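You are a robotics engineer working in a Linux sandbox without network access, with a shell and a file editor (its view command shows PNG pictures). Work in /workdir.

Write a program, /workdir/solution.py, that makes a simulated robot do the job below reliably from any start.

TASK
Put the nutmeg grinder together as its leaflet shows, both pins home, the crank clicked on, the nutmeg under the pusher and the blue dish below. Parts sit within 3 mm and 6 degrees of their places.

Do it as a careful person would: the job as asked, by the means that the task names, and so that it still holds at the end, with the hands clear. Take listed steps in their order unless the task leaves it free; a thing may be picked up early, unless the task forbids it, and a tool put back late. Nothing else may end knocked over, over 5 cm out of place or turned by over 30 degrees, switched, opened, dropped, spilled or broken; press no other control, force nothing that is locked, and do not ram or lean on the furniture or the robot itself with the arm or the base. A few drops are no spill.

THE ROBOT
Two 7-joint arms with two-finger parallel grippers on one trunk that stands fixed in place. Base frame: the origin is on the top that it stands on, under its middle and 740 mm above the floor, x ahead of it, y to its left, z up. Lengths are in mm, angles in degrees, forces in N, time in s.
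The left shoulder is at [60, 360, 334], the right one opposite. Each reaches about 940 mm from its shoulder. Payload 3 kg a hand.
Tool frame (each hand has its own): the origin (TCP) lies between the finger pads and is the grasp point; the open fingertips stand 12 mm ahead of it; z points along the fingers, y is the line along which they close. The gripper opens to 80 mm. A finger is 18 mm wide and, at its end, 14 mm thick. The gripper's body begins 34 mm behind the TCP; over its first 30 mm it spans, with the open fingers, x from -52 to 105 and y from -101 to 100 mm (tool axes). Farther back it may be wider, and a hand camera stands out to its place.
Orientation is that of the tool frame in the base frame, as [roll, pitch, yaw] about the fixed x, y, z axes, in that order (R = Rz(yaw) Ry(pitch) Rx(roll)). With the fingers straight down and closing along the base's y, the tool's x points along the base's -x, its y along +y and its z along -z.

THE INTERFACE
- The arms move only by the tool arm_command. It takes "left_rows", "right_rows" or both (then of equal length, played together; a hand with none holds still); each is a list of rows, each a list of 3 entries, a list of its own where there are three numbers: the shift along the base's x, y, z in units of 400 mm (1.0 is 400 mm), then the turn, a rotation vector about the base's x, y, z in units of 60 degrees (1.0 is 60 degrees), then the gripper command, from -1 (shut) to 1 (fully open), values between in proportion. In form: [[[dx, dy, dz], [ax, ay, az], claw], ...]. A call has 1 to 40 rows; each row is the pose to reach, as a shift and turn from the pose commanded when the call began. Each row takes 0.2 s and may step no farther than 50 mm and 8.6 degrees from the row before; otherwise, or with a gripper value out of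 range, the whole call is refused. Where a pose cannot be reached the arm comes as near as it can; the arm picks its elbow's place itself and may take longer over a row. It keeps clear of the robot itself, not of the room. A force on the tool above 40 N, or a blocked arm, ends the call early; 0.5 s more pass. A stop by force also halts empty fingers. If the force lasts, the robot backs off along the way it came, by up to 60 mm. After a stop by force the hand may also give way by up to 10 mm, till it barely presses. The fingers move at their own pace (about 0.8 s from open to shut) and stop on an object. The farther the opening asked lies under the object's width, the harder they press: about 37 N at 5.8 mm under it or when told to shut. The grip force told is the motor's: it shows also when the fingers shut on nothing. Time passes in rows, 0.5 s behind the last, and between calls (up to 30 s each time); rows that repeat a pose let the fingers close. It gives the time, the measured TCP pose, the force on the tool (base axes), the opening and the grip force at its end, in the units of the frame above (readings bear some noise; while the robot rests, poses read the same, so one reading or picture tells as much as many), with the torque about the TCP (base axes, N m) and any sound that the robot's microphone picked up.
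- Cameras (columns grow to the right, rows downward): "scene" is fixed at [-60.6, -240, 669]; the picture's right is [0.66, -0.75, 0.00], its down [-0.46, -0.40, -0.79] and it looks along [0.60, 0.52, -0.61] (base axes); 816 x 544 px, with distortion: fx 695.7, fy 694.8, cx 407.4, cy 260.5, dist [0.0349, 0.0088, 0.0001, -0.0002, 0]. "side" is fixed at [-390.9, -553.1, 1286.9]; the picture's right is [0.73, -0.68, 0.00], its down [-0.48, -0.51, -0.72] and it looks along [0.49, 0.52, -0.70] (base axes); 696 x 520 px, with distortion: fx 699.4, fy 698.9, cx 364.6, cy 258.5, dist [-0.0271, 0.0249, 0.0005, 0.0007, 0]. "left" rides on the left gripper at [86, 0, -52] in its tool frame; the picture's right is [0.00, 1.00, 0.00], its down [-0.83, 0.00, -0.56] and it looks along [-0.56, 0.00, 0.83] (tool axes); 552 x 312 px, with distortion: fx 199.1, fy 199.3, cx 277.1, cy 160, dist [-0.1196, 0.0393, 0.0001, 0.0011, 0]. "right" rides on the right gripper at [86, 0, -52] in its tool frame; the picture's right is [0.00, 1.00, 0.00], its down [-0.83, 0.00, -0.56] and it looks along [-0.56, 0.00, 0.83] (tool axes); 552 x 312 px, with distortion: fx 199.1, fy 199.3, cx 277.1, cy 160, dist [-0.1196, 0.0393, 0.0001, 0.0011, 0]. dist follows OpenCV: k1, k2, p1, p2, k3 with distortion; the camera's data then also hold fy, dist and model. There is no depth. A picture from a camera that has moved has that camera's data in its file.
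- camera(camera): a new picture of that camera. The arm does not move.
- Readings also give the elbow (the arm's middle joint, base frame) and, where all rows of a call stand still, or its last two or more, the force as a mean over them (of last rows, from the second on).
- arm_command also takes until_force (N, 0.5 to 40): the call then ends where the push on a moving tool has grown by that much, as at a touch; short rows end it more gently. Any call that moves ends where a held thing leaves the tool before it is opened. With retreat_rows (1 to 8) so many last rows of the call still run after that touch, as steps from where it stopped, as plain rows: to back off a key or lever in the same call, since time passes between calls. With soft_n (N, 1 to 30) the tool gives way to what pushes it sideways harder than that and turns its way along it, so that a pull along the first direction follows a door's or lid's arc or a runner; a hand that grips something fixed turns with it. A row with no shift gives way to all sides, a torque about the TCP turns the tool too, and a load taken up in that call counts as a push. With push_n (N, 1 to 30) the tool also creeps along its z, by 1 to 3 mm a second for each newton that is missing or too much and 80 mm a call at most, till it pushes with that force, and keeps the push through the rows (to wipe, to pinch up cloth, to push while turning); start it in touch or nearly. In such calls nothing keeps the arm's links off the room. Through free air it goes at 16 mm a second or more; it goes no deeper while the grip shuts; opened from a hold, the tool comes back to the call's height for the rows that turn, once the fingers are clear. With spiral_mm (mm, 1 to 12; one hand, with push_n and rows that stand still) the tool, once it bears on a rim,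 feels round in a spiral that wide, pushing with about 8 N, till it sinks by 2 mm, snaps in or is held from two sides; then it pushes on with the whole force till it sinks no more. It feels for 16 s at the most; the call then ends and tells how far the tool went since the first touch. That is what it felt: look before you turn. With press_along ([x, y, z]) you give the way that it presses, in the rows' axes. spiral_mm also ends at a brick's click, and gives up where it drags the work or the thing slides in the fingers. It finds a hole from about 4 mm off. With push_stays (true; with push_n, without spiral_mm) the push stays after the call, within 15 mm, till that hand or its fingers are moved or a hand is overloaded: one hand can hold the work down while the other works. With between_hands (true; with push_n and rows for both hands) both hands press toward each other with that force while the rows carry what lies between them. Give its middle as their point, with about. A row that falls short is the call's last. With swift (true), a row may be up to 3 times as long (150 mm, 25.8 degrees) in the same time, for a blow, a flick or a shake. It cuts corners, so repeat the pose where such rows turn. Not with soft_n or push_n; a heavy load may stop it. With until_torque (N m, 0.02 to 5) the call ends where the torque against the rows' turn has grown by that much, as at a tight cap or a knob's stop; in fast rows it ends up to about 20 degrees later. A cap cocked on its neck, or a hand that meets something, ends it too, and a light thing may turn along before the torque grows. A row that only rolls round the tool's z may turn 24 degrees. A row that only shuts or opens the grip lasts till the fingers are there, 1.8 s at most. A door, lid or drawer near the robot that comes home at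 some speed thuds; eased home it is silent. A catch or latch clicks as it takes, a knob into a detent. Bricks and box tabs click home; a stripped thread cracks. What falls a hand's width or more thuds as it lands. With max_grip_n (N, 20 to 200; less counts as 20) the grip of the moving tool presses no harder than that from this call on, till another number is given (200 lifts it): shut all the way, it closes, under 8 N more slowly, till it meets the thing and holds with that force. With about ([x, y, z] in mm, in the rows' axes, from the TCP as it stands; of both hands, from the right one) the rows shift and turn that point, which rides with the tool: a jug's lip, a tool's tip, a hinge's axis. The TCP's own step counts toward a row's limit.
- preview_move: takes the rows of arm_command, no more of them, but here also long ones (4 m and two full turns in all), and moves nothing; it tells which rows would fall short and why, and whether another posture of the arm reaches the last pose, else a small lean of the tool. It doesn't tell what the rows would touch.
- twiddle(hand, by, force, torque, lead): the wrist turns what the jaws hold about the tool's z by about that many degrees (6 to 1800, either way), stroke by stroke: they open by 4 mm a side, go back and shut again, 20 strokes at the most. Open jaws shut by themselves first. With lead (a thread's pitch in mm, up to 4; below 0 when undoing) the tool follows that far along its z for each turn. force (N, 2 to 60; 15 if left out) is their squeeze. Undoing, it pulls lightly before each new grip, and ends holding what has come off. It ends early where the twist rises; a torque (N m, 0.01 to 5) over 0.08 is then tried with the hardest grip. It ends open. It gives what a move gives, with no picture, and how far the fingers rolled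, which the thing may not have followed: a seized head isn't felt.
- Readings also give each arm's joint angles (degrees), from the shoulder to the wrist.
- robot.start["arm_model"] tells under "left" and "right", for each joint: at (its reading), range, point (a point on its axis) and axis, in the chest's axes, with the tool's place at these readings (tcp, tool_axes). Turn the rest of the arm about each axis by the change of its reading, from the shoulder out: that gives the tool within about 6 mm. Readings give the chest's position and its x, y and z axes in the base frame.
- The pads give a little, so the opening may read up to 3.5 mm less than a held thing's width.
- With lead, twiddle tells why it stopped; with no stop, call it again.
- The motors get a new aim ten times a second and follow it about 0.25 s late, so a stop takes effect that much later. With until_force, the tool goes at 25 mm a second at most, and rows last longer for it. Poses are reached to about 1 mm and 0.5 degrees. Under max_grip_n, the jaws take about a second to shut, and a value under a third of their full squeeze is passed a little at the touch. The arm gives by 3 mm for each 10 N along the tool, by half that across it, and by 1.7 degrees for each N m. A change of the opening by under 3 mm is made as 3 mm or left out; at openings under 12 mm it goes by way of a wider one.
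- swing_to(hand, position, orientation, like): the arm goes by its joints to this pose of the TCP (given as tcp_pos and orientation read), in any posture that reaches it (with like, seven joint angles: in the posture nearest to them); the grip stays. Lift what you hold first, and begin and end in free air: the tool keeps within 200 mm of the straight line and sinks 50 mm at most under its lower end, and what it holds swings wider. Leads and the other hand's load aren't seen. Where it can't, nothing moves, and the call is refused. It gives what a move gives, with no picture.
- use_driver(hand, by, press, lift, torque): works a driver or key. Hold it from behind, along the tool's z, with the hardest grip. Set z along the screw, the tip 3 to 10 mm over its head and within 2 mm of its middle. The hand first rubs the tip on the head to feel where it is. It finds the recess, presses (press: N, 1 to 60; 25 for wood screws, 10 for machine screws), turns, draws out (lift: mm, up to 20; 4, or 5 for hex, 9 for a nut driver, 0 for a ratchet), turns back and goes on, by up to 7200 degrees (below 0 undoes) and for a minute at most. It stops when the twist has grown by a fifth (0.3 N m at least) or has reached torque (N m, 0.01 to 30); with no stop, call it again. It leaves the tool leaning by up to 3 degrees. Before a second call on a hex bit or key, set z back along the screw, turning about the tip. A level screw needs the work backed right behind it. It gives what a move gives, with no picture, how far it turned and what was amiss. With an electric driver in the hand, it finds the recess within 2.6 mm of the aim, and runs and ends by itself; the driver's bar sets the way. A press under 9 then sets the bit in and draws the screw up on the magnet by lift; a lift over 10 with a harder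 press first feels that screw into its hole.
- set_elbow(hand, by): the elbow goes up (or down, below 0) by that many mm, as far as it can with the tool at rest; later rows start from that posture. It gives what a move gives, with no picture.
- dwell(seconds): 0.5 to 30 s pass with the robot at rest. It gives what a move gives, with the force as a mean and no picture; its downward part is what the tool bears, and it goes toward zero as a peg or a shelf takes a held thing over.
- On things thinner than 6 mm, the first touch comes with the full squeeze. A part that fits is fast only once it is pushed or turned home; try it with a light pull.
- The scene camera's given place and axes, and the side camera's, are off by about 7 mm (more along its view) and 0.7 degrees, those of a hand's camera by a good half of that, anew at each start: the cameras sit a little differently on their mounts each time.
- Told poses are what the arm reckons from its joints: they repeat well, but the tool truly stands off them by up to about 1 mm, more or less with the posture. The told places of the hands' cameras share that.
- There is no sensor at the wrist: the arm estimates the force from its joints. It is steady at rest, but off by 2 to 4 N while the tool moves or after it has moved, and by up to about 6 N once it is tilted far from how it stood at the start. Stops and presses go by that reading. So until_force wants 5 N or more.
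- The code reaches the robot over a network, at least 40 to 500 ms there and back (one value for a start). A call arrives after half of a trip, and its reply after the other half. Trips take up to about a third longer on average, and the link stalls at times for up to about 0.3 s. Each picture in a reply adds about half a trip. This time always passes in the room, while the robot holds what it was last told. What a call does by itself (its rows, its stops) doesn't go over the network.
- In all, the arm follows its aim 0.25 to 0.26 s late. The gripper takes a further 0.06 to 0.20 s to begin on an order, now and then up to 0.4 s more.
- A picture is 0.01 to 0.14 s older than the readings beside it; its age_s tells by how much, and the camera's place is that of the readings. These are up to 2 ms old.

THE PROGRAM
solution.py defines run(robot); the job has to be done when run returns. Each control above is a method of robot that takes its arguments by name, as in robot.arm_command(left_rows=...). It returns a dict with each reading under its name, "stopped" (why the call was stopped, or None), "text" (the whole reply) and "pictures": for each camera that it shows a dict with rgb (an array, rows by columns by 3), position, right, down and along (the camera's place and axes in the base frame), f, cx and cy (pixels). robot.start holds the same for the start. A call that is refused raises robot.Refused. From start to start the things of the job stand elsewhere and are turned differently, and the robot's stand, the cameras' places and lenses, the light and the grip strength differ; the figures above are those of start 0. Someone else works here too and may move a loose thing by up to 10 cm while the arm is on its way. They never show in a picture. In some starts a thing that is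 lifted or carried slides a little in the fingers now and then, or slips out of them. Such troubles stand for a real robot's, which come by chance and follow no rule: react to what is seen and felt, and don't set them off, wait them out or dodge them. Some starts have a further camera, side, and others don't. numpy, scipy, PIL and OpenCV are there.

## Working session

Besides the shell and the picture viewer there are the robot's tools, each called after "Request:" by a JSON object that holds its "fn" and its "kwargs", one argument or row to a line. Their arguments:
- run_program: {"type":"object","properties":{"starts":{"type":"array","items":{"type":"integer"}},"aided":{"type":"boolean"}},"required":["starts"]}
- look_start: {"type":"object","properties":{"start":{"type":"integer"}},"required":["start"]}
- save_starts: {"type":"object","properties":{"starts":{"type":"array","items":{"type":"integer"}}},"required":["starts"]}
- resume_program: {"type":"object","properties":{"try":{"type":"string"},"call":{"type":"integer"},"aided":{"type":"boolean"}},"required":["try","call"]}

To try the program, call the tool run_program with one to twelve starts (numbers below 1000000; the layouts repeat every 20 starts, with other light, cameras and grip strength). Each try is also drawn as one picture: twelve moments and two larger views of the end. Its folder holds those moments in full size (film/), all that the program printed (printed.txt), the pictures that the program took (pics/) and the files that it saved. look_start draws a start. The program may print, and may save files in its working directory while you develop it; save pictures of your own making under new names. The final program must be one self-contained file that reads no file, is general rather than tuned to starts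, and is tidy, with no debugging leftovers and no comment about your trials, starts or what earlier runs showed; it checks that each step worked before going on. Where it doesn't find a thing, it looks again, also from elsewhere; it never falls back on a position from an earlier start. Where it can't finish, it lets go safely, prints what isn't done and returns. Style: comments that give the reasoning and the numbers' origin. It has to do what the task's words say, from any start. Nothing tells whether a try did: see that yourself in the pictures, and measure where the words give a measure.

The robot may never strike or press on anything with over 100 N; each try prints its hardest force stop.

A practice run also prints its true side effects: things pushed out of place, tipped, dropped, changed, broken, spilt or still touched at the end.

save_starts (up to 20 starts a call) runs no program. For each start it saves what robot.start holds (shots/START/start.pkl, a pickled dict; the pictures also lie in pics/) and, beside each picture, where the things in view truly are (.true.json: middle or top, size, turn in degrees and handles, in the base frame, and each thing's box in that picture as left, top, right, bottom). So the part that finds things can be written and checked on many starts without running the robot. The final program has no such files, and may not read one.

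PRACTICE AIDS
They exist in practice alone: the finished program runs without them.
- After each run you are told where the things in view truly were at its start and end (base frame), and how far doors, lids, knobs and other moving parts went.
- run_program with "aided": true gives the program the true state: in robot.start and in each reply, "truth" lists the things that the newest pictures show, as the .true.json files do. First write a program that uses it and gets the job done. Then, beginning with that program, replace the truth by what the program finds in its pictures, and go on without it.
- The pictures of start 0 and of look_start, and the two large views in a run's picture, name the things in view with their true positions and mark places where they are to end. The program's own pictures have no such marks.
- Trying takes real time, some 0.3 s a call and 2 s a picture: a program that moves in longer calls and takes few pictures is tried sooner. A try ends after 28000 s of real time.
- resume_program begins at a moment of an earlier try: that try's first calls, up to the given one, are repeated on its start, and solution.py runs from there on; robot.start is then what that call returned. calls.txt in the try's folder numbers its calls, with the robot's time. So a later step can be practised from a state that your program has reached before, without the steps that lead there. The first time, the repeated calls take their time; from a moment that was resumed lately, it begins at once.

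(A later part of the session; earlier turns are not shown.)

```bash
cd /workdir; cp -r src bak/src_058; cat src/a_geom.py src/b_parts.py src/c_kin.py src/d_space.py
```

```text
"""Assembles the nutmeg grinder as its leaflet shows."""
from collections import namedtuple
from contextlib import suppress
from functools import lru_cache
from itertools import islice

import cv2
import numpy as np
from numpy.linalg import inv
from scipy.spatial.transform import Rotation

# ---------------------------------------------------------------------------
# Poses: 4x4 matrices, in mm and degrees
# ---------------------------------------------------------------------------


def unit(v):
    v = np.asarray(v, float)
    return v / (np.linalg.norm(v, axis=-1, keepdims=True) + 1e-12)


def pose(p=(0, 0, 0), R=None):
    T = np.eye(4)
    T[:3, 3] = p
    if R is not None:
        T[:3, :3] = R
    return T


def twist(v):
    """The pose of a shift (first three numbers) and a rotation vector (last three)."""
    return pose(v[:3], Rotation.from_rotvec(np.array(v[3:], float), degrees=True).as_matrix())


def untwist(T):
    return np.r_[T[:3, 3], Rotation.from_matrix(T[:3, :3]).as_rotvec(degrees=True)]


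def turn(axis, angle):
    """Turns about the x, y or z axis (0, 1, 2); an array of angles gives a stack of poses."""
    a = np.radians(angle)
    T = np.zeros(np.shape(a) + (4, 4)) + np.eye(4)
    i, j = (axis + 1) % 3, (axis + 2) % 3
    T[..., i, i] = T[..., j, j] = np.cos(a)
    T[..., j, i], T[..., i, j] = np.sin(a), -np.sin(a)
    return T


def RX(a):
    return turn(0, a)


def RY(a):
    return turn(1, a)


def RZ(a):
    return turn(2, a)


def TR(x, y, z):
    return pose((x, y, z))


def apply(T, P):
    return np.asarray(P) @ T[:3, :3].T + T[:3, 3]


def shifted(T, v):
    return pose(v) @ T


def yaw_of(T):
    return np.degrees(np.arctan2(T[1, 0], T[0, 0]))


def angle_about(axis, u, v):
    """The angle (radians) from u to v about an axis that is square to both."""
    return np.arctan2((np.cross(u, v) * axis).sum(-1), (u * v).sum(-1))


def wrap(a, period=360):
    return (a + period / 2) % period - period / 2


def gap(A, B):
    """How far apart two poses are, in mm and in degrees."""
    d = untwist(inv(A) @ B)
    return np.linalg.norm(d[:3]), np.linalg.norm(d[3:])


def line(A, B, step=20.0, angle=5.0):
    """Poses on the straight way from A (left out) to B."""
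    mm, deg = gap(A, B)
    n = max(1, int(np.ceil(max(mm / step, deg / angle))))
    spin = untwist(inv(A) @ B) * [0, 0, 0, 1, 1, 1]
    return [shifted(A @ twist(spin * k / n), (B[:3, 3] - A[:3, 3]) * k / n) for k in range(1, n + 1)]


EYE4 = np.eye(4)
UP = np.array([0, 0, 1.0])
DOWN = RY(180)      # the tool with its fingers down, closing along y, the camera on the -x side


# ---------------------------------------------------------------------------
# The parts. Sizes were measured in close-up pictures; they are those of the edges as a camera sees
# them, which bevels draw in by some tenths of a mm.
# ---------------------------------------------------------------------------


class Shape:
    """A thing's surface (what it hides), its edges (what is seen of it) and its bulk (what may be hit)."""

    def __init__(self):
        self.tri = np.zeros((0, 3, 3))
        self.edges = np.zeros((0, 13))      # point, direction, the two faces' normals, whether it is sharp
        self.solids = []                    # pose, half sizes, whether it is round about its z

    def loft(self, rings, T=EYE4):
        """Joins rings of points by faces. The rings run up the outside and down the inside."""
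        G = np.array([apply(T, ring) for ring in rings])
        H = np.roll(G, -1, 1)
        N = unit(np.cross(H[1:] - G[:-1], G[1:] - H[:-1]))
        tri = np.concatenate([np.stack([G[:-1], H[:-1], H[1:]], 2), np.stack([G[:-1], H[1:], G[1:]], 2)])
        tri = tri.reshape(-1, 3, 3)
        area = np.linalg.norm(np.cross(tri[:, 1] - tri[:, 0], tri[:, 2] - tri[:, 0]), axis=1)
        self.tri = np.vstack([self.tri, tri[area > 1e-6]])
        for i in range(len(G) - 1):
            for j in range(G.shape[1]):
                self.edge(G[i, j], G[i + 1, j], N[i, j], N[i, j - 1])
                if i:
                    self.edge(G[i, j], H[i, j], N[i - 1, j], N[i, j])
        return self

    def edge(self, a, b, n1, n2, sharp=False):
        length = np.linalg.norm(b - a)
        if length > 0.3:
            n = max(1, int(round(length / 2.5)))
            points = a + (np.arange(n)[:, None] + 0.5) / n * (b - a)
            rest = np.r_[(b - a) / length, n1, n2, sharp or n1 @ n2 < 0.8]
            self.edges = np.vstack([self.edges, np.c_[points, np.tile(rest, (n, 1))]])

    def turned(self, profile, T=EYE4, sides=32):
        a = np.arange(sides) * 2 * np.pi / sides
        return self.loft([np.c_[r * np.cos(a), r * np.sin(a), z + 0 * a] for r, z in profile], T)

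    def square(self, profile, T=EYE4):
        return self.loft([[[r, r, z], [-r, r, z], [-r, -r, z], [r, -r, z]] for r, z in profile], T)

    def block(self, low, high, T=EYE4):
        middle, half = (np.array(high) + low) / 2, (np.array(high) - low) / 2
        return self.square([(0, -1), (1, -1), (1, 1), (0, 1)], T @ pose(middle, np.diag(half)))

    def plate(self, x, y, z, corner):
        a = np.radians(np.arange(24) % 6 * 18 + np.arange(24) // 6 * 90)
        mid = np.radians(45 + np.arange(24) // 6 * 90)
        rim = np.c_[np.sign(np.cos(mid)) * (x - corner) + corner * np.cos(a),
                    np.sign(np.sin(mid)) * (y - corner) + corner * np.sin(a)]
        return self.loft([np.c_[rim * k, h + 0 * a] for k, h in ((0, 0), (1, 0), (1, z), (0, z))])

    def ball(self, r, T):
        return self.turned([(r * np.sin(a), -r * np.cos(a)) for a in np.linspace(0, np.pi, 11)], T, 20)

    def hole(self, r, T):
        """The rim of a hole in a flat face."""
        sides = max(12, int(r * 2.4))
        a = np.arange(sides + 1) * 2 * np.pi / sides
        P = apply(T, np.c_[np.cos(a), np.sin(a), 0 * a] * r / np.cos(np.pi / sides))
        for i in range(sides):
            self.edge(P[i], P[i + 1], T[:3, 2], T[:3, 2], True)
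        return self

    def cross_holes(self, x, half, z):
        return self.hole(3.35, TR(x, half, z) @ RX(-90)).hole(3.35, TR(x, -half, z) @ RX(90))

    def bulk(self, half, T, is_round=False):
        self.solids.append((T, np.array(half, float), is_round))
        return self


SOCKET_X, RECESS_X = -34.0, 32.0        # along the base, from its middle
AXLE_Z = 52.8                           # the drum's axis over the housing's foot


def make_shapes():
    """Standing parts have their origin under their middle; pin, drum and crank have their axis along z."""
    s = {name: Shape() for name in ("base", "column", "housing", "pin", "drum", "crank", "chute", "nutmeg",
                                    "pusher", "dish", "rest", "leaflet")}
    (s["base"].plate(74.8, 51.7, 15.4, 10)
     .square([(21.85, 14), (21.85, 38.4), (15.6, 38.4), (15.6, 14)], TR(SOCKET_X, 0, 0))
     .cross_holes(SOCKET_X, 21.85, 28.8).hole(23.6, TR(RECESS_X, 0, 15.5))
     .bulk((75, 52, 8), TR(0, 0, 8)).bulk((22, 22, 12), TR(SOCKET_X, 0, 27)))
    (s["column"].square([(0, 0), (13.7, 0), (14.9, 1.3), (14.9, 78.5), (13.7, 79.8), (0, 79.8)])
     .cross_holes(0, 14.9, 13).cross_holes(0, 14.9, 67).bulk((15, 15, 40), TR(0, 0, 40)))
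    axle = TR(0, 0, AXLE_Z) @ RY(90)
    (s["housing"].square([(0, 0), (21.9, 0), (21.9, 26), (0, 26)]).cross_holes(0, 21.9, 10.5)
     .square([(22.6, 68), (22.6, 92.4), (18.6, 92.4), (18.6, 81), (0, 81)])
     .turned([(0, -28.8), (28.1, -28.8), (28.1, 24.8), (23.5, 24.8), (23.5, -25), (0, -25)], axle, 48)
     .hole(8.2, axle @ TR(0, 0, -28.8) @ RY(180))
     .bulk((22.6, 22.6, 46.5), TR(0, 0, 46.5)).bulk((28.2, 28.2, 27), axle @ TR(0, 0, -2), True))
    # The pin's origin lies in its head's inner face.
    (s["pin"].square([(0, -22), (7.4, -22), (9, -20.4), (9, -1.6), (7.4, 0), (0, 0)])
     .turned([(3, 0), (3, 45.5), (1.3, 49), (0, 49)], sides=16)
     .bulk((9, 9, 11), TR(0, 0, -11)).bulk((3, 3, 24.5), TR(0, 0, 24.5), True))
    # The drum's origin lies in its rim's outer face.
    (s["drum"].turned([(0, 60), (20.1, 60), (20.1, 0), (25.25, 0), (25.25, 5.7), (22.7, 5.7), (22.7, 64.4),
                       (0, 64.4)], sides=48).turned([(7.5, 64.4), (7.5, 86.2), (6.2, 87.7), (0, 87.7)], sides=20)
     .bulk((25.4, 25.4, 3), TR(0, 0, 3), True).bulk((23, 23, 32.5), TR(0, 0, 32.5), True)
     .bulk((7.5, 7.5, 12), TR(0, 0, 76), True))
    # The crank's origin lies in its hub's closed end; its arm runs along x.
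    (s["crank"].turned([(0, 0), (14, 0), (14, 22), (8.1, 22), (8.1, 5), (0, 5)])
     .block((10, -7.6, 0), (62.8, 7.6, 4.6)).ball(13.8, TR(55.5, 0, -14))
     .bulk((14, 14, 11), TR(0, 0, 11), True).bulk((27, 8, 2.5), TR(36, 0, 2.5))
     .bulk((14, 14, 13), TR(56, 0, -13), True))
    (s["chute"].square([(14.5, 0), (17.9, 0), (17.9, 41.3), (14.5, 41.3), (14.5, 0)])
     .bulk((18, 18, 21), TR(0, 0, 21)))
    s["nutmeg"].ball(10.9, TR(0, 0, 11)).bulk((11, 11, 11), TR(0, 0, 11), True)
    (s["pusher"].square([(0, 0), (13.75, 0), (13.75, 36.3), (0, 36.3)])
     .turned([(7.7, 36), (7.7, 41), (11.45, 44.2), (11.45, 55.7), (7, 59.9), (0, 59.9)], sides=24)
     .bulk((14, 14, 19), TR(0, 0, 19)).bulk((12, 12, 12), TR(0, 0, 48), True))
    (s["dish"].turned([(0, 0), (20.7, 0), (28.1, 23.4), (26.1, 23.4), (18.7, 2), (0, 2)], sides=48)
     .bulk((28, 28, 12), TR(0, 0, 12), True))
    # The rest is a board with a hole to hang it by, two forks for the pins and two rails for the drum.
    (s["rest"].plate(124.8, 54.8, 9.6, 10).hole(6, TR(-100, 28, 9.7)).bulk((125, 55, 10), EYE4)
     .bulk((35, 6, 10.5), TR(-40, 5, 10.5)).bulk((25, 18, 10.5), TR(68, 0, 10.5)))
    # The leaflet's origin lies under the middle of its foot edge. It leans back by 30 degrees, and the wall
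    # stands behind its prop.
    (s["leaflet"].block((-210, 0, 0), (210, 2, 300), TR(0, 0, 5) @ RX(-30))
     .bulk((212, 60, 158), RX(-30) @ TR(0, 57, 153)).bulk((900, 100, 450), TR(0, 295, 450)))
    s["pin1"] = s["pin2"] = s["pin"]
    return s


SHAPES = make_shapes()
SQUARE, ROUND = range(0, 360, 90), range(0, 360, 30)
# Turns that leave a part as it was.
ALIKE = {
    "column": [RZ(a) @ end for a in (0, 180) for end in (EYE4, TR(0, 0, 80) @ RX(180))],
    "chute": [RZ(a) @ end for a in SQUARE for end in (EYE4, TR(0, 0, 41.7) @ RX(180))],
    "pin": [RZ(a) for a in SQUARE], "pusher": [RZ(a) for a in SQUARE],
    "drum": [RZ(a) for a in ROUND], "nutmeg": [RZ(a) for a in ROUND], "dish": [RZ(a) for a in ROUND],
}


def kind(name):
    return name.rstrip("12")


def alike_poses(name, T):
    return T @ np.array(ALIKE.get(kind(name), [EYE4]))


def finger_shape(width):
    """What the fingers may hide in their hand's picture, in the tool frame, drawn a little too large."""
    shape = Shape()
    for side in (1, -1):
        shape.loft([[[x, side * (width / 2 + y), z] for x, y in ((h, b), (-h, b), (-h, a), (h, a))][::side]
                    for h, a, b, z in ((0, 12, 12, -45), (14, 1, 30, -45), (11.5, -1, 17, -10), (11, -1, 15, 14),
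                                       (0, 7, 7, 14))])
    return shape


# ---------------------------------------------------------------------------
# Arm kinematics
# ---------------------------------------------------------------------------

# Link lengths as robot.start["arm_model"] gives them: shoulder to elbow, the elbow's offset, elbow to
# wrist, the wrist's offset, and from there to the TCP.
UPPER, CRANKED, FORE, WRIST, TOOL = 316.0, 82.5, 384.0, 88.0, 207.0
JOINT_ROOM = 2.0        # degrees that every planned pose keeps from the joints' ends
LINK_A, LINK_B = np.hypot(UPPER, CRANKED), np.hypot(FORE, CRANKED)


class Chain:
    """One arm's joints. Poses are planned with joint 3 at zero, which is the posture with the elbow on top."""

    def __init__(self, start, hand):
        model = start["arm_model"][hand]
        self.shoulder = np.array(start["chest position"]) + model["point"][0]
        self.limits = np.array(model["range"], float)
        # The two arms are mirror images: their rolling joints count the opposite way.
        self.sign = float(np.sign(model["axis"][0][2]))

    def frames(self, q):
        """Frames of elbow, wrist (before and after its bend) and tool for a stack of joint readings."""
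        q = np.asarray(q, float)
        s = self.sign
        elbow = (pose(self.shoulder) @ RZ(s * q[..., 0]) @ RY(q[..., 1]) @ RZ(s * q[..., 2])
                 @ TR(CRANKED, 0, UPPER))
        fore = elbow @ RY(q[..., 3]) @ TR(-CRANKED, 0, FORE) @ RZ(s * q[..., 4])
        wrist = fore @ RY(q[..., 5])
        tool = wrist @ TR(-WRIST, 0, TOOL) @ RZ(s * q[..., 6])
        return elbow, fore, wrist, tool

    def solve(self, T, swivel=0):
        """Joint readings for a stack of tool poses, and the degrees left to the nearest joint's end. `swivel`
        turns the elbow aside, about the line from shoulder to wrist.

        Joint 7 is swept: each value fixes the wrist point, and so the forearm. Where the wrist's
        bending axis stands square to that forearm, the chain closes."""
        T = np.asarray(T, float).reshape(-1, 4, 4)
        sweep = np.linspace(*self.limits[6], 42)
        miss = self._close(T[:, None], sweep[None], swivel)[1]
        i, j = np.nonzero(miss[:, :-1] * miss[:, 1:] <= 0)
        q7 = sweep[j] + (sweep[1] - sweep[0]) * miss[i, j] / (miss[i, j] - miss[i, j + 1] + 1e-12)
        q = self._close(T[i], q7, swivel)[0]
        # The elbow is straight at 27 degrees (its two offsets), which ends the reach before its limit does.
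        room = np.minimum(np.minimum(q - self.limits[:, 0], self.limits[:, 1] - q).min(1), q[:, 3] - 35)
        if not swivel:      # by rows alone, the arm would not roll its forearm over and bend its wrist backward
            room = np.minimum.reduce([room, 125 - np.abs(q[:, 4]), q[:, 5] - 5])
        room = np.nan_to_num(room, nan=-99.0)
        rank = np.minimum(room - JOINT_ROOM * bool(swivel), 0) * 100 - np.abs(q[:, 4])
        best, left = np.zeros((len(T), 7)), np.full(len(T), -99.0)
        order = np.argsort(np.nan_to_num(rank, nan=-1e9))
        best[i[order]], left[i[order]] = q[order], room[order]
        return best, left

    def _close(self, T, q7, swivel):
        a = np.radians(self.sign * q7)[..., None]
        z = T[..., :3, 2] + 0 * a
        x = T[..., :3, 0] * np.cos(a) - T[..., :3, 1] * np.sin(a)
        y = T[..., :3, 1] * np.cos(a) + T[..., :3, 0] * np.sin(a)
        w = T[..., :3, 3] - TOOL * z + WRIST * x - self.shoulder
        d = np.linalg.norm(w, axis=-1)
        with np.errstate(invalid="ignore"):
            lift = np.arccos((d * d + LINK_A ** 2 - LINK_B ** 2) / (2 * d * LINK_A))
            bend = np.arccos((d * d - LINK_A ** 2 - LINK_B ** 2) / (2 * LINK_A * LINK_B))
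        q1, q3 = np.arctan2(w[..., 1], w[..., 0]), 0 * d
        q2 = np.arccos(w[..., 2] / d) - lift - np.arctan2(CRANKED, UPPER)
        q4 = bend + np.arctan2(CRANKED, UPPER) + np.arctan2(CRANKED, FORE)
        upper, fore = (np.stack([np.sin(b) * np.cos(q1), np.sin(b) * np.sin(q1), np.cos(b)], -1) for b in (q2, q2 + q4))
        side = np.stack([-np.sin(q1), np.cos(q1), 0 * q1], -1)
        if swivel:
            axis, b = unit(w), np.radians(swivel)
            upper, fore, side = (v + np.cross(axis, v * np.sin(b) + np.cross(axis, v) * (1 - np.cos(b))) for v in (upper, fore, side))
            # The upper arm may count as leaning forward or back; the way that needs less of joint 1 is taken.
            ahead = np.where(upper[..., :1] < 0, -1, 1)
            level = unit(np.cross(UP, upper)) * ahead
            q1, q2 = np.arctan2(-level[..., 0], level[..., 1]), ahead[..., 0] * np.arccos(upper[..., 2])
            q3 = angle_about(upper, level, side)
        s = self.sign
        q = np.degrees(np.stack([s * q1, q2, s * q3, q4, s * angle_about(fore, side, y), angle_about(y, fore, z), 0 * d], -1))
        q[..., 6] = q7
        return q, (fore * y).sum(-1)


# ---------------------------------------------------------------------------
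# Clearance: the moving arm is a set of balls, what it may hit a set of blocks and cylinders
# ---------------------------------------------------------------------------


def skin(low, high, step, margin):
    """Balls of radius `margin` all over a block's surface."""
    axes = [np.linspace(a, b, int(np.ceil(abs(b - a) / step)) + 1) for a, b in zip(low, high)]
    P = np.stack(np.meshgrid(*axes), -1).reshape(-1, 3)
    P = P[(np.isclose(P, low) | np.isclose(P, high)).any(1)]
    return np.c_[P, np.full(len(P), margin)]


def rod(a, b, radius, n):
    return np.c_[np.linspace(a, b, n), np.full(n, radius)]


def placed(T, balls):
    """Balls as they lie at each pose of a stack."""
    out = np.empty(T.shape[:-2] + balls.T.shape, np.float32)
    out[..., :3, :], out[..., 3, :] = T[..., :3, :3] @ balls.T[:3] + T[..., :3, 3:], balls.T[3]
    return np.swapaxes(out, -1, -2)


# The gripper's body narrows toward the fingers; the camera stands out on its +x side and a plug on its
# -x side. Each keeps 4 mm of air.
HAND = np.vstack([skin((-22, -101, -60), (22, 101, -34), 13, 4), rod((0, -78, -78), (0, 78, -78), 37, 9),
                  skin((-52, -16, -100), (-30, 16, -44), 14, 4),
                  skin((64, -21, -72), (105, 21, -34), 14, 4), rod((30, 0, -95), (70, 0, -65), 16, 4),
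                  rod((0, 0, -120), (0, 0, -150), 52, 2), rod((30, 30, -135), (-30, 30, -135), 50, 3),
                  rod((30, -30, -135), (-30, -30, -135), 50, 3)])
WRIST_LINK = np.vstack([rod((-WRIST, 0, 50), (-WRIST, 0, -35), 58, 3), rod((-WRIST, 0, 0), (0, 0, 0), 62, 3)])
FOREARM = np.vstack([rod((0, 0, -270), (0, 0, 0), 68, 6), rod((0, -65, -90), (0, -65, 0), 55, 3),
                     rod((0, 65, -90), (0, 65, 0), 55, 3)])
ELBOW = np.vstack([rod((0, -50, 0), (0, 50, 0), 72, 3), rod((-CRANKED, 0, -150), (-CRANKED, 0, -60), 70, 2)])
SHOULDER = np.vstack([rod((0, -55, 0), (0, 55, 0), 68, 3), rod((0, 0, 60), (0, 0, 110), 68, 2)])


@lru_cache(maxsize=200)
def finger_balls(width):
    """Fingers are 18 mm wide and 14 mm thick at the tip, and thicker toward the body."""
    half = np.vstack([skin((-9, width / 2, -8), (9, width / 2 + 14, 12), 7, 1),
                      skin((-10, width / 2 + 4, -34), (10, width / 2 + 24, -18), 10, 1.5)])
    return np.vstack([half, half * [1, -1, 1, 1]])


def load_balls(name, T):
    """A carried part, T being its pose in the tool frame."""
    return np.vstack([placed(T @ S, skin(-half, half, 14, 1)) for S, half, _ in SHAPES[name].solids])


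def solids_of(places, but=()):
    return [(T @ S, half, is_round) for name, T in places.items() if name not in but
            for S, half, is_round in SHAPES[name].solids]


def distance(balls, solids, far=40.0, table=True):
    """The least distance (`far` at most) from each set of balls in a stack to the solids and the table."""
    balls = np.ascontiguousarray(np.swapaxes(balls, 1, 2))
    P, radius = balls[:, :3], balls[:, 3:]
    low, high = (P - radius).min(2), (P + radius).max(2)
    least = np.minimum(low[:, 2], far) if table else np.full(len(balls), float(far))
    if solids:
        T, half = (np.array([solid[k] for solid in solids], np.float32) for k in (0, 1))
        extent = (np.abs(T[:, :3, :3]) @ half[..., None])[..., 0] + far
        near = ((low[:, None] < T[:, :3, 3] + extent) & (high[:, None] > T[:, :3, 3] - extent)).all(2)
        for k in np.nonzero(near.any(0))[0]:
            i = near[:, k]
            x, y, z = np.abs(T[k, :3, :3].T @ (P[i] - T[k, :3, 3:])).swapaxes(0, 1)
            if solids[k][2]:
                x, y = np.sqrt(x * x + y * y), 0 * y
            x, y, z = x - half[k, 0], y - half[k, 1], z - half[k, 2]
            inside = np.minimum(np.maximum(np.maximum(x, y), z), 0)
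            outside = np.sqrt(np.maximum(x, 0) ** 2 + np.maximum(y, 0) ** 2 + np.maximum(z, 0) ** 2)
            least[i] = np.minimum(least[i], (outside + inside - radius[i, 0]).min(1))
    return least.astype(float)


def air_round(name, poses, places, far):
    """The air between a part, at each of some poses, and the other things."""
    return distance(placed(np.reshape(poses, (-1, 4, 4)), load_balls(name, EYE4)), solids_of(places, but=[name]), far, False)
```

```bash
cd /workdir; cat src/e_vision.py src/f_find.py
```

```text
# ---------------------------------------------------------------------------
# Seeing: the parts' edges are drawn into pictures, and poses are moved till they lie on the edges there
# ---------------------------------------------------------------------------


def hidden(P, tri):
    """Which points lie over 1 mm behind one of the triangles; both are given in the camera's frame."""
    a, b, c = tri[:, 0], tri[:, 1], tri[:, 2]
    n = np.cross(b - a, c - a)
    depth = (n * a).sum(1)
    a, b, c, n, depth = (v[depth < 0] for v in (a, b, c, n, depth))
    Q = P - unit(P)
    inside = (Q @ np.cross(a, b).T <= 0) & (Q @ np.cross(b, c).T <= 0) & (Q @ np.cross(c, a).T <= 0)
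    return (inside & (Q @ n.T < depth)).any(1)


def facing(edges, eye):
    """Which edge points may show from an eye in their own frame: those on the outline, and sharp ones."""
    sight = unit(eye - edges[:, :3])
    one, two = (edges[:, 6:9] * sight).sum(1), (edges[:, 9:12] * sight).sum(1)
    return ((one > 0) != (two > 0)) | ((edges[:, 12] > 0) & (np.maximum(one, two) > 0.1))


def sharpness(image):
    """How much steeper the strongest edges are than in a copy blurred by 1.5 pixels; 1.7 for an average camera."""
    grey = image.mean(2)
    fine, coarse = (np.hypot(cv2.Sobel(a, -1, 1, 0), cv2.Sobel(a, -1, 0, 1))
                    for a in (grey, cv2.GaussianBlur(grey, (0, 0), 1.5)))
    strongest = fine >= np.quantile(fine, 0.99)
    return (fine[strongest].sum() + 1) / (coarse[strongest].sum() + 1)


class Mount:
    """How far a camera sits off its told place, how well that is known, and how sharp its pictures are."""

    def __init__(self, mm=4.0, degrees=0.5):    # a hand camera's errors as the robot's description gives them
        self.fix = np.zeros(6)
        self.kept = np.zeros(6)
        self.weight = self.at_first = np.diag(1 / np.array([mm, mm, 2 * mm, degrees, degrees, degrees]) ** 2)
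        self.sharpness = []     # of each of its pictures

    def forget(self):
        """Makes ready for a fit to the same pictures again, which must not count twice."""
        self.kept, self.weight = np.zeros(6), self.at_first


class View:
    """A hand's picture with its camera, the tool's pose, the fingers' opening and what they hold."""

    def __init__(self, picture, mount, tool, width, load=()):
        axes = np.stack([picture["right"], picture["down"], picture["along"]], 1)
        self.told = pose(picture["position"], Rotation.from_matrix(axes).as_matrix())
        self.mount, self.tool, self.width = mount, tool, width
        self.own = np.zeros(6)      # what this picture alone is off by, as the arm is in this posture
        self.f = np.array([picture["f"], picture.get("fy", picture["f"])])
        self.c = np.array([picture["cx"], picture["cy"]])
        self.dist = np.array(picture.get("dist", np.zeros(5)), float)
        self.rgb = np.asarray(picture["rgb"])
        self.size = np.array(self.rgb.shape[1::-1])
        self.image = cv2.GaussianBlur(self.rgb.astype(np.float32), (0, 0), 0.6)
        mount.sharpness.append(sharpness(self.image))
        self.fingers = [(finger_shape(width), tool)]
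        # What rides with the hand must not be mistaken for things in the room, so a margin round it is left out.
        self.free = np.pad(np.ones(self.size[::-1] - 4, np.uint8), 2)
        for shape, T in [*self.fingers, *load]:
            for corners in self.pixels(apply(inv(self.T) @ T, shape.tri)):
                cv2.fillConvexPoly(self.free, corners.astype(np.int32), 0)
        self.free = cv2.erode(self.free, np.ones((11, 11)))

    @property
    def T(self):
        return self.told @ twist(self.mount.fix + self.own)

    def pixels(self, Q):
        """Where points in the camera's frame lie in the picture."""
        z = np.maximum(Q[..., 2], 1e-3)
        x, y = np.clip(Q[..., 0] / z, -3, 3), np.clip(Q[..., 1] / z, -3, 3)
        k1, k2, p1, p2, k3 = self.dist
        r2 = x * x + y * y
        g = 1 + r2 * (k1 + r2 * (k2 + r2 * k3))
        return np.stack([x * g + 2 * p1 * x * y + p2 * (r2 + 2 * x * x),
                         y * g + p1 * (r2 + 2 * y * y) + 2 * p2 * x * y], -1) * self.f + self.c

    def outline(self, shape, T, others=(), held=False):
        """The edge points of a shape that show: in its frame, in the picture, and the way across each."""
        to_camera = inv(self.T)
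        C, e = to_camera @ T, shape.edges
        Q = apply(C, e[:, :3])
        uv = self.pixels(Q)
        inside = (Q[:, 2] > 20) & (uv > 3).all(1) & (uv < self.size - 4).all(1)
        i = np.nonzero(inside & facing(e, inv(C)[:3, 3]))[0]
        i = i[held | (self.free[uv[i, 1].astype(int), uv[i, 0].astype(int)] > 0)]
        for other, S in [(shape, T), *self.fingers, *others]:
            if len(i):
                tri = apply(to_camera @ S, other.tri)
                corners = self.pixels(tri.reshape(-1, 3))
                k = ((uv[i] > corners.min(0) - 3) & (uv[i] < corners.max(0) + 3)).all(1)
                if k.any():
                    k[k] = hidden(Q[i[k]], tri)
                    i = i[~k]
        along = unit(self.pixels(Q[i] + 0.5 * e[i, 3:6] @ C[:3, :3].T) - uv[i])
        return e[i, :3], uv[i], np.c_[-along[:, 1], along[:, 0]]

    def profiles(self, uv, across, span):
        """The colour's change across each edge point, every half pixel: as it is, and evened for brightness."""
        steps = np.arange(-span - 0.5, span + 0.51, 0.5)
        colour = 0
        for aside in (-1, 0, 1):
            X = (uv + aside * across[:, ::-1] * [1, -1])[:, None] + across[:, None] * steps[:, None]
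            X = X.astype(np.float32)
            colour = colour + cv2.remap(self.image, X[..., 0], X[..., 1], cv2.INTER_CUBIC,
                                        borderMode=cv2.BORDER_REPLICATE) / 3
        raw = np.linalg.norm(colour[:, 2:] - colour[:, :-2], axis=2)
        return steps[1:-1], raw, raw * np.sqrt(100 / (np.abs(colour[:, 1:-1]).mean(2) + 10))

    def match(self, uv, across, reach, near):
        """How far the picture's edge lies from each point, and the weight of that finding.

        Single points would snap to the wrong one of two close edges, so the whole outline first votes
        on a common shift of up to `reach` pixels; each point then takes the edge `near` that."""
        steps, raw, strength = self.profiles(uv, across, reach + 2 * near + 0.5)
        rows, voted = np.arange(len(uv)), np.zeros(len(uv))
        if reach:
            shifts = np.mgrid[-reach:reach + 0.1:0.5, -reach:reach + 0.1:0.5].reshape(2, -1)
            shifts = shifts[:, np.hypot(*shifts) <= reach]
            at = np.rint((across @ shifts - steps[0]) * 2).astype(int)
            votes = (strength / (strength + 10))[rows[:, None], at].sum(0)
            voted = across @ shifts[:, (votes * (1 - 0.1 * (np.hypot(*shifts) / reach) ** 2)).argmax()]
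        before, top, after = raw[:, :-2], raw[:, 1:-1], raw[:, 2:]
        steps, strength = steps[1:-1], strength[:, 1:-1]
        peak = (top > before) & (top >= after) & (strength > 2)
        j = (peak * np.minimum(strength, 25) ** 0.7 * np.exp(-0.5 * ((steps - voted[:, None]) / near) ** 2)).argmax(1)
        before, top, after, peak, strength = (v[rows, j] for v in (before, top, after, peak, strength))
        offset = steps[j] + 0.25 * (before - after) / np.minimum(before - 2 * top + after, -1e-6)
        weight = peak * strength / (strength + 6) / (1 + ((offset - voted) / near) ** 2) ** 2
        # All weights grow in step with a camera's sharpness; that is taken out, so one set of limits serves any.
        return np.where(peak, offset, 0), weight * 1.7 / np.median(self.mount.sharpness)


class Body:
    """Parts that move as one in a fit. `sigma` tells how far (mm, degrees) it may lie from T along and
    about the axes of `axes`; 0 fixes it. With `held`, poses are given in the tool frame."""

    def __init__(self, parts, T, sigma, axes=EYE4, held=False):
        self.parts, self.start, self.axes, self.held = parts, T, axes, held
        self.weight = 1 / np.maximum(np.array(sigma, float), 1e-4) ** 2
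        self.move = np.zeros(6)
        self.score, self.points, self.spread = 0.0, 0, np.array(sigma, float)

    @property
    def T(self):
        return self.start @ self.axes @ twist(self.move) @ inv(self.axes)

    def seen_from(self, view):
        return view.tool @ self.T if self.held else self.T


# Errors of neighbouring edge points go together, so each counts as if it were 1.5 pixels unsure.
PIXEL_WEIGHT = 1 / 1.5 ** 2
# From posture to posture the told tool pose is off by some tenths of a mm.
POSTURE_WEIGHT = 1 / np.array([0.25, 0.25, 0.25, 0.05, 0.05, 0.05]) ** 2
FINE = ((0, 1.5), (0, 1.0), (0, 1.0))


def fit(bodies, views, reaches=(4, 2), screens=(), learn=False):
    """Moves bodies, and camera mounts as far as they are unsure, till the edges agree (Gauss-Newton).

    `screens` are further things that may hide them. With `learn`, the mounts keep what was found."""
    mounts = list({id(v.mount): v.mount for v in views}.values())
    items = bodies + mounts + views
    at = {id(item): np.arange(6) + 6 * k for k, item in enumerate(items)}
    for reach, near in [(r, 1.5) for r in reaches] + list(FINE):
        H, g = np.zeros((6 * len(items),) * 2), np.zeros(6 * len(items))
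        for body in bodies:
            body.score, body.points = 0.0, 0
        for view in views:
            shown = [(body, SHAPES[name], body.seen_from(view) @ S) for body in bodies for name, S in body.parts]
            for body in bodies:
                found = [(T, *view.outline(shape, T, [s[1:] for s in shown if s[2] is not T] + list(screens), body.held))
                         for owner, shape, T in shown if owner is body]
                if sum(len(f[1]) for f in found) < 8:
                    continue
                W = np.vstack([apply(T, P) for T, P, _, _ in found])
                uv, across = np.vstack([f[2] for f in found]), np.vstack([f[3] for f in found])
                offset, weight = view.match(uv, across, reach, near)
                body.score += weight.sum()
                body.points += len(weight)
                camera, frame = view.T, body.seen_from(view) @ body.axes
                Q = apply(inv(camera), W)
                G = np.stack([((view.pixels(Q + 0.01 * d) - uv) * across).sum(1) / 0.01 for d in np.eye(3)], 1)
                by_camera = -np.c_[G, np.radians(np.cross(Q, G))]
                G = G @ camera[:3, :3].T @ frame[:3, :3]
                by_body = np.c_[G, np.radians(np.cross(apply(inv(frame), W), G))]
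                J = np.c_[by_body, by_camera, by_camera]
                k = np.r_[at[id(body)], at[id(view.mount)], at[id(view)]]
                H[np.ix_(k, k)] += J.T @ (J * weight[:, None]) * PIXEL_WEIGHT
                g[k] += J.T @ (weight * offset) * PIXEL_WEIGHT
        priors = ([(np.diag(b.weight), b.move) for b in bodies] + [(m.weight, m.fix - m.kept) for m in mounts]
                  + [(np.diag(POSTURE_WEIGHT), v.own) for v in views])
        for item, (weight, value) in zip(items, priors):
            H[np.ix_(at[id(item)], at[id(item)])] += weight
            g[at[id(item)]] -= weight @ value
        unsure = np.linalg.inv(H)
        step = unsure @ g
        for item, value in zip(items, [b.move for b in bodies] + [m.fix for m in mounts] + [v.own for v in views]):
            value += step[at[id(item)]]
    for body in bodies:
        body.score /= max(body.points, 1)
        body.spread = np.sqrt(np.diag(unsure)[at[id(body)]])
    for mount in mounts:
        if learn:
            mount.kept, mount.weight = mount.fix.copy(), np.linalg.inv(unsure[np.ix_(at[id(mount)], at[id(mount)])])
        mount.fix = mount.kept.copy()
    for view in views:
        view.own[:] = 0


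# ---------------------------------------------------------------------------
# Finding: pictures are laid onto level slices over the table, where a part's edges agree at their height
# ---------------------------------------------------------------------------

CELL, LEVEL = 2.5, 5.0      # mm across and up; a picture from 350 mm has 1.8 mm a pixel


def tints(image):
    """How red, blue, dark grey, pale and brown each pixel is, from 0 to 1. Ratios hold in any light; wood, which
    is nearest to red, has more green than blue."""
    r, g, b = np.moveaxis(image, -1, 0)
    total = r + g + b + 30
    grey = (0.13 - np.abs(r - b) / total) / 0.05
    return np.clip([((r - 2 * g + b) / total - 0.05) / 0.1, ((b - r) / total - 0.03) / 0.08,
                    np.minimum(grey, (450 - total) / 100), np.minimum(grey + 0.5, (total - 300) / 100),
                    ((r - b) / total - 0.06) / 0.06], 0, 1)


RED, BLUE, DARK, PALE, BROWN = range(5)
# Points inside a part, with the colour that is seen there from any side.
PAINT = {
    "base": [(DARK, x, y, 14) for x in (-55, 0, 55) for y in (-35, 35)],
    "pin": [(RED, 0, 0, -11)],
    "drum": [(RED, 24 * np.cos(a), 24 * np.sin(a), 1.5) for a in range(6)],
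    "crank": [(RED, 0, 0, 11), (DARK, 55.5, 0, -14)],
    "chute": [(RED, x, y, 21) for x in (-14, 14) for y in (-14, 14)],
    "nutmeg": [(BROWN, x, y, 13) for x in (-2, 2) for y in (-2, 2)],
    "dish": [(BLUE, x, y, 10) for x in (-12, 12) for y in (-12, 12)],
    "leaflet": [(PALE, x, 6, 15) for x in range(-195, 196, 30)],
}


class Slices:
    """What some views show of a patch of the table, slice by slice.

    An edge is a complex number whose angle is twice the edge's: so its two sides count alike, while
    edges that cross, as in clutter, cancel. `slack` (mm) widens the edges for cameras that are unsure."""

    def __init__(self, views, low, high, slack):
        self.views, self.low, self.slack, self.done = views, np.array(low, float), slack, {}
        self.grid = np.stack(np.meshgrid(np.arange(low[0], high[0], CELL), np.arange(low[1], high[1], CELL), [0.0]),
                             -1)[:, :, 0]

    def __getitem__(self, level):
        if level not in self.done:
            edges, colours, count = 0, 0, 0.5       # half a blank view, so that one view alone counts less
            for view in self.views:
                Q = apply(inv(view.T), self.grid + UP * level * LEVEL)
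                u, v = np.moveaxis(view.pixels(Q).astype(np.float32), -1, 0)
                image = cv2.remap(view.image, u, v, cv2.INTER_LINEAR, borderMode=cv2.BORDER_REPLICATE)
                seen = cv2.remap(view.free, u, v, cv2.INTER_NEAREST) * (Q[..., 2] > 20)
                slope = (cv2.Sobel(image, -1, 1, 0) + 1j * cv2.Sobel(image, -1, 0, 1)) / 8
                edge = (slope * slope).sum(2) * 100 / (image.mean(2) + 10)
                size = np.sqrt(np.abs(edge)) + 1e-6
                edges, colours, count = edges + seen * edge / size / (size + 8), colours + seen * tints(image), count + seen
            layers = np.stack([edges.real, edges.imag, *colours]) / count
            self.done[level] = [cv2.GaussianBlur(a.astype(np.float32), (0, 0), self.slack / CELL) for a in layers]
        return self.done[level]

    def gather(self, terms):
        """For each place of a thing, the weighted sum of layers at points that go with it."""
        total = np.zeros(self.grid.shape[:2], np.float32)
        rows, columns = total.shape
        for layer, weight, (x, y, z) in terms:
            i, j = int(round(y / CELL)), int(round(x / CELL))
            if abs(i) < rows and abs(j) < columns:
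                part = total[max(-i, 0):rows - max(i, 0), max(-j, 0):columns - max(j, 0)]
                part += weight * self[int(round(z / LEVEL))][layer][max(i, 0):rows + min(i, 0), max(j, 0):columns + min(j, 0)]
        return total

    def guesses(self, name, lying, period):
        """The likeliest poses of a part that rests as `lying` does; it looks the same every `period` degrees."""
        shape, eye = SHAPES[name], TR(0, 0, 400) @ RX(180)
        C = inv(eye) @ lying
        e = shape.edges[facing(shape.edges, inv(C)[:3, 3])]
        e = e[~hidden(apply(C, e[:, :3]), apply(C, shape.tri))]
        P, d = apply(lying, e[:, :3]), e[:, 3:6] @ lying[:3, :3].T
        keep = np.nonzero((np.abs(d[:, 2]) < 0.9) & (P[:, 2] < 100))[0]
        keep = np.random.default_rng(0).permutation(keep)[:90]
        P, across = P[keep], -unit(d[keep, :2]).view(complex)[:, 0] ** 2
        paint = np.array(PAINT.get(kind(name), np.zeros((0, 4))))
        # From one turn to the next, the farthest point goes by two cells.
        yaws = np.linspace(0, period, int(np.radians(period) * np.hypot(*P.T[:2]).max() / (2 * CELL)) + 1, False)
        best, best_yaw = np.full(self.grid.shape[:2], -1.0), np.zeros(self.grid.shape[:2])
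        for yaw in yaws:
            Q, w = apply(RZ(yaw), P), across * np.exp(2j * np.radians(yaw)) / len(P)
            score = self.gather([(0, float(a.real), p) for a, p in zip(w, Q)] + [(1, float(a.imag), p) for a, p in zip(w, Q)])
            if len(paint):
                spots = apply(RZ(yaw) @ lying, paint[:, 1:])
                score *= self.gather([(2 + int(c), 1 / len(paint), p) for c, p in zip(paint[:, 0], spots)])
            best_yaw[score > best] = yaw
            best = np.maximum(best, score)
        i, j = np.nonzero((best >= cv2.dilate(best, np.ones((7, 7)))) & (best > 0.05))
        order = np.argsort(-best[i, j])[:60]
        return [(best[i[k], j[k]], pose(self.grid[i[k], j[k]]) @ RZ(best_yaw[i[k], j[k]]) @ lying) for k in order]


def laid(name, *turns):
    """Poses in which a part rests with its middle over the origin, for pairs of a turn and its period."""
    corners = [apply(R, SHAPES[name].tri.reshape(-1, 3)) for R, _ in turns]
    return [(pose((P.min(0) + P.max(0) * [1, 1, 0]) / [-2, -2, -1]) @ R, period) for P, (R, period) in zip(corners, turns)]


# How each part can rest on the table, the way it is laid out first, and the degrees after which it looks
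# the same again. The odd angles are those at which a second edge comes down on the table.
LYING = {
    "base": [(EYE4, 360)], "leaflet": [(EYE4, 360)],
    "dish": laid("dish", (EYE4, 1), (RX(180), 1), (RX(72.5), 360)),
    "chute": laid("chute", (EYE4, 90), (RX(90), 180)),
    "crank": laid("crank", (RX(-90) @ RZ(180), 360), (RX(-90), 360), (RY(160.4), 360), (RY(-22.6), 360)),
    "housing": [(EYE4, 360)] + laid("housing", *((R, 360) for R in (RY(90), RY(-90), RX(83), RX(-83), RX(180)))),
    **{name: laid(name, (RX(-90), 360), (EYE4, 90)) for name in ("pin1", "pin2")},
    "drum": laid("drum", (RX(-92.5) @ RZ(90), 360), (EYE4, 1)),
    "column": laid("column", (EYE4, 90), (RX(90), 180), (RY(90), 180)),
    "pusher": laid("pusher", (EYE4, 90), (RX(90), 360)),
    "nutmeg": [(EYE4, 1)],
}
# At first these lie in the rest's forks and rails.
ON_REST = {"pin": TR(0, -13.5, 19) @ RX(-90), "drum": TR(0, -44, 39) @ RX(-90) @ RZ(90)}
# Share of an outline that lies on edges: a part that is there gets 0.44 to 0.8, clutter mostly under 0.35.
SURE, LIKELY, ABSENT = 0.46, 0.38, 0.3


def others(places, *names):
    return [(SHAPES[name], T) for name, T in places.items() if name not in names]


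def middle_of(name, T):
    return apply(T, SHAPES[name].tri.mean((0, 1)))


def resting(name, T, mm, degrees, loose=0.0):
    """A part that may have slid on what it rests on; a `loose` one may also lie higher or aslant."""
    yaw = 0 if name in ("dish", "nutmeg") and T[2, 2] > 0.99 else degrees
    return Body([(name, EYE4)], T, (mm, mm, loose, 2 * loose, 2 * loose, yaw), axes=inv(T) @ pose(middle_of(name, T)))


def painted(name, T, views, screens):
    """How much of its colour shows where a part would be at T, from 0 to 1. Points over 16 mm behind the part's
    own faces are left out, and a quarter of the rest may be spoilt by gloss or shade."""
    shares = []
    for view in views:
        to_camera = inv(view.T)
        for colour, *point in PAINT.get(kind(name), ()):
            Q = apply(to_camera @ T, [point])
            u, v = np.clip(view.pixels(Q)[0], 0, view.size - 1).astype(int)
            if (view.free[v, u] and not hidden(Q - 15 * unit(Q), apply(to_camera @ T, SHAPES[name].tri))[0]
                    and not any(hidden(Q, apply(to_camera @ S, shape.tri))[0] for shape, S in screens)):
                shares.append(tints(view.image[v, u])[colour])
    return min(1.33 * sum(shares) / max(len(shares), 1), 1.0)


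def hole_contrast(T, views, screens):
    """How much darker than their faces the column's pin holes look, if it stands at T."""
    spots = np.array([[x, 0, z] for x, z in ((0, 0), (1, 0), (-1, 0), (0, 1), (0, -1), (7, 0), (-7, 0), (0, 7), (0, -7))])
    total, weights = 0.0, 0.01
    for view in views:
        to_camera = inv(view.T)
        for side in (1, -1):
            for z in (12.7, 66.8):
                Q = apply(to_camera @ T, spots + [0, side * 14.8, z])
                squarely = -side * unit(Q[0]) @ (to_camera @ T)[:3, 1]
                u, v = np.clip(view.pixels(Q), 0, view.size - 1).T.astype(np.float32)
                if (squarely > 0.2 and view.free[v.astype(int), u.astype(int)].all()
                        and not any(hidden(Q[:1], apply(to_camera @ S, shape.tri))[0] for shape, S in screens)):
                    grey = cv2.remap(view.image, u[None], v[None], cv2.INTER_LINEAR)[0].mean(1)
                    weight = squarely * (200 / Q[0, 2]) ** 2
                    total, weights = total + weight * (1 - grey[:5].mean() / grey[5:].mean()), weights + weight
    return total / weights


def fitted(name, T, views, screens, mm, loose=0.0):
    """A resting part fitted from about T. What its outline hardly tells is settled by trying each way:
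    where the housing's mouth is, and which of the column's faces have the holes."""
    upright = abs(T[2, 2]) > 0.9
    bodies = [resting(name, T @ RZ(a), mm, 8, loose) for a in range(0, 360, 90 if name == "housing" and upright else 360)]
    for body in bodies:
        fit([body], views, (mm * 200 / np.mean([gap(view.T, T)[0] for view in views]) // 0.5 * 0.5 + 1,), screens)
    body = max(bodies, key=lambda body: body.score)
    if name == "column" and hole_contrast(body.T @ RZ(90), views, screens) > hole_contrast(body.T, views, screens) + 0.03:
        body.start, body.axes = body.start @ RZ(90), RZ(-90) @ body.axes
    return body


def first_pose(name):
    return [(ON_REST.get(kind(name), LYING[name][0][0]), LYING[name][0][1])]


def flat_poses(name):
    """How a part may lie flat on the table, on the rest or on the base's plate."""
    poses = [(TR(0, 0, lift) @ lying, period) for lying, period in LYING[name] for lift in (0, 10, 16)]
    return poses[:1] if name == "base" else poses + first_pose(name) * (name == "drum")


def leaning_poses(name):
    """How a part may lean on an edge, in steps of about 13 degrees."""
    turns = [lying for lying, _ in LYING[name]]
    for tilt, step in ((13, 90), (26, 45)) * (name not in ("base", "nutmeg")):
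        for R in (RX(tilt) @ RZ(a) @ lying for a in range(0, 360, step) for lying, _ in LYING[name]):
            if (alike_poses(name, R)[:, 2, :3] @ np.array(turns)[:, 2, :3].T).max() < np.cos(np.radians(9)):
                turns.append(R)
    return [(TR(0, 0, lift) @ lying, 360) for lying, _ in laid(name, *((R, 0) for R in turns[len(LYING[name]):])) for lift in (0, 11)]


def could_rest(name, T, places, slack):
    """Two things cannot fill the same room, and a part's middle lies among the points that bear it, which are
    those within `slack` mm of the table or of another thing."""
    shape = SHAPES[name]
    inner = [S[:3, 3] + S[:3, 2] * half[2] * k for S, half, _ in shape.solids for k in (-0.5, 0, 0.5)]
    weighty = np.average(inner[1::3], 0, [half.prod() for _, half, _ in shape.solids])
    points = apply(T, np.vstack([shape.edges[::3, :3]] + inner * (name != "dish")))
    balls = np.c_[points, np.zeros(len(points))][:, None]
    # The dish and the rest's forks and rails count as blocks, though there is room in them.
    taken = solids_of(places, but=[name, "rest", "dish"]) + solids_of({"rest": places["rest"]} if "rest" in places else {})[:1]
    borne = points[distance(balls, solids_of(places, but=[name]), slack + 1) < slack, :2].astype(np.float32)
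    return distance(balls, taken).min() > -5 and ("rest" not in places or len(borne) > 0 and cv2.pointPolygonTest(
        cv2.convexHull(borne), apply(T, weighty)[:2].tolist(), True) > -8)


def candidates(name, slices, places, poses, loose=0):
    """Fits of a part where the slices suggest it in one of these poses, best first. `places` are the other things."""
    def ranked_with(T, mm=2 * slices.slack + 1):
        body = fitted(name, T, slices.views, screens, mm, loose)
        # Among many poses some will fit clutter by chance, so then the colour has to be right, too.
        if len(poses) > 1 and kind(name) in PAINT:
            body.score -= 0.2 * (1 - painted(name, body.T, slices.views, screens))
        possible = body.points > 30 and could_rest(name, body.T, places, 3)
        return sorted(bodies + [body], key=lambda body: -body.score) if possible else bodies

    guesses = sorted((guess for lying, period in poses for guess in slices.guesses(name, lying, period)), key=lambda guess: -guess[0])
    bodies, screens, dice = [], others(places, name), np.random.default_rng(0)
    for k, T in enumerate(islice((T for _, T in guesses if could_rest(name, T, places, 3 + loose)), 16)):
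        bodies = ranked_with(T)
        bodies = ranked_with(T, 1.2) if loose else bodies
        if bodies and bodies[0].score > SURE and k >= (5 if len(poses) > 1 else 1):
            break
    # With all six freedoms, a fit is easily caught on wrong edges, so the best ones are shaken.
    for k in range(36 * bool(loose and bodies)):
        body = bodies[min(k % 3, len(bodies) - 1)]
        bodies = ranked_with(body.T @ body.axes @ twist(dice.normal(size=6) * [1.5, 1.5, 1.5, 3, 3, 2]) @ inv(body.axes), 1.2 + 2 * (k % 2))
    return bodies


def recognised(name, slices, places, fallen):
    """The best fit of a part in close pictures, or None. A leaning pose has more freedom to suit chance edges,
    so it has to fit better than a flat one."""
    flat = [body for body in candidates(name, slices, places, (flat_poses if fallen else first_pose)(name))[:1]
            if body.score > LIKELY]
    if fallen and not (flat and flat[0].score > SURE and air_round(name, flat[0].T, places, 6)[0] > 5):
        for body in candidates(name, slices, places, leaning_poses(name), 4)[:1]:
            if body.score - 0.03 > max([0.4] + [other.score for other in flat]):
                return body
    return flat[0] if flat else None


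def nearest_rest(name, T):
    """The pose over the origin in which a part comes to rest, if it is let go turned as it is at T."""
    poses = np.vstack([alike_poses(name, lying) for lying, _ in LYING[name]])
    return poses[(poses[:, 2, :3] @ T[2, :3]).argmax()]


def rest_under(places):
    """The rest is wood on wood and shows badly, but at first the pins and the drum lie on it: their middles
    at (-65, -15), (-15, -15) and (60, 0)."""
    pins = (apply(places["pin1"], [0, 0, 13.5]) + apply(places["pin2"], [0, 0, 13.5])) / 2
    x, y, _ = apply(places["drum"], [0, 0, 44])
    return TR(x, y, 0) @ RZ(np.degrees(np.arctan2(y - pins[1], x - pins[0]) - np.arctan2(15, 100))) @ TR(-60, 0, 0)
```

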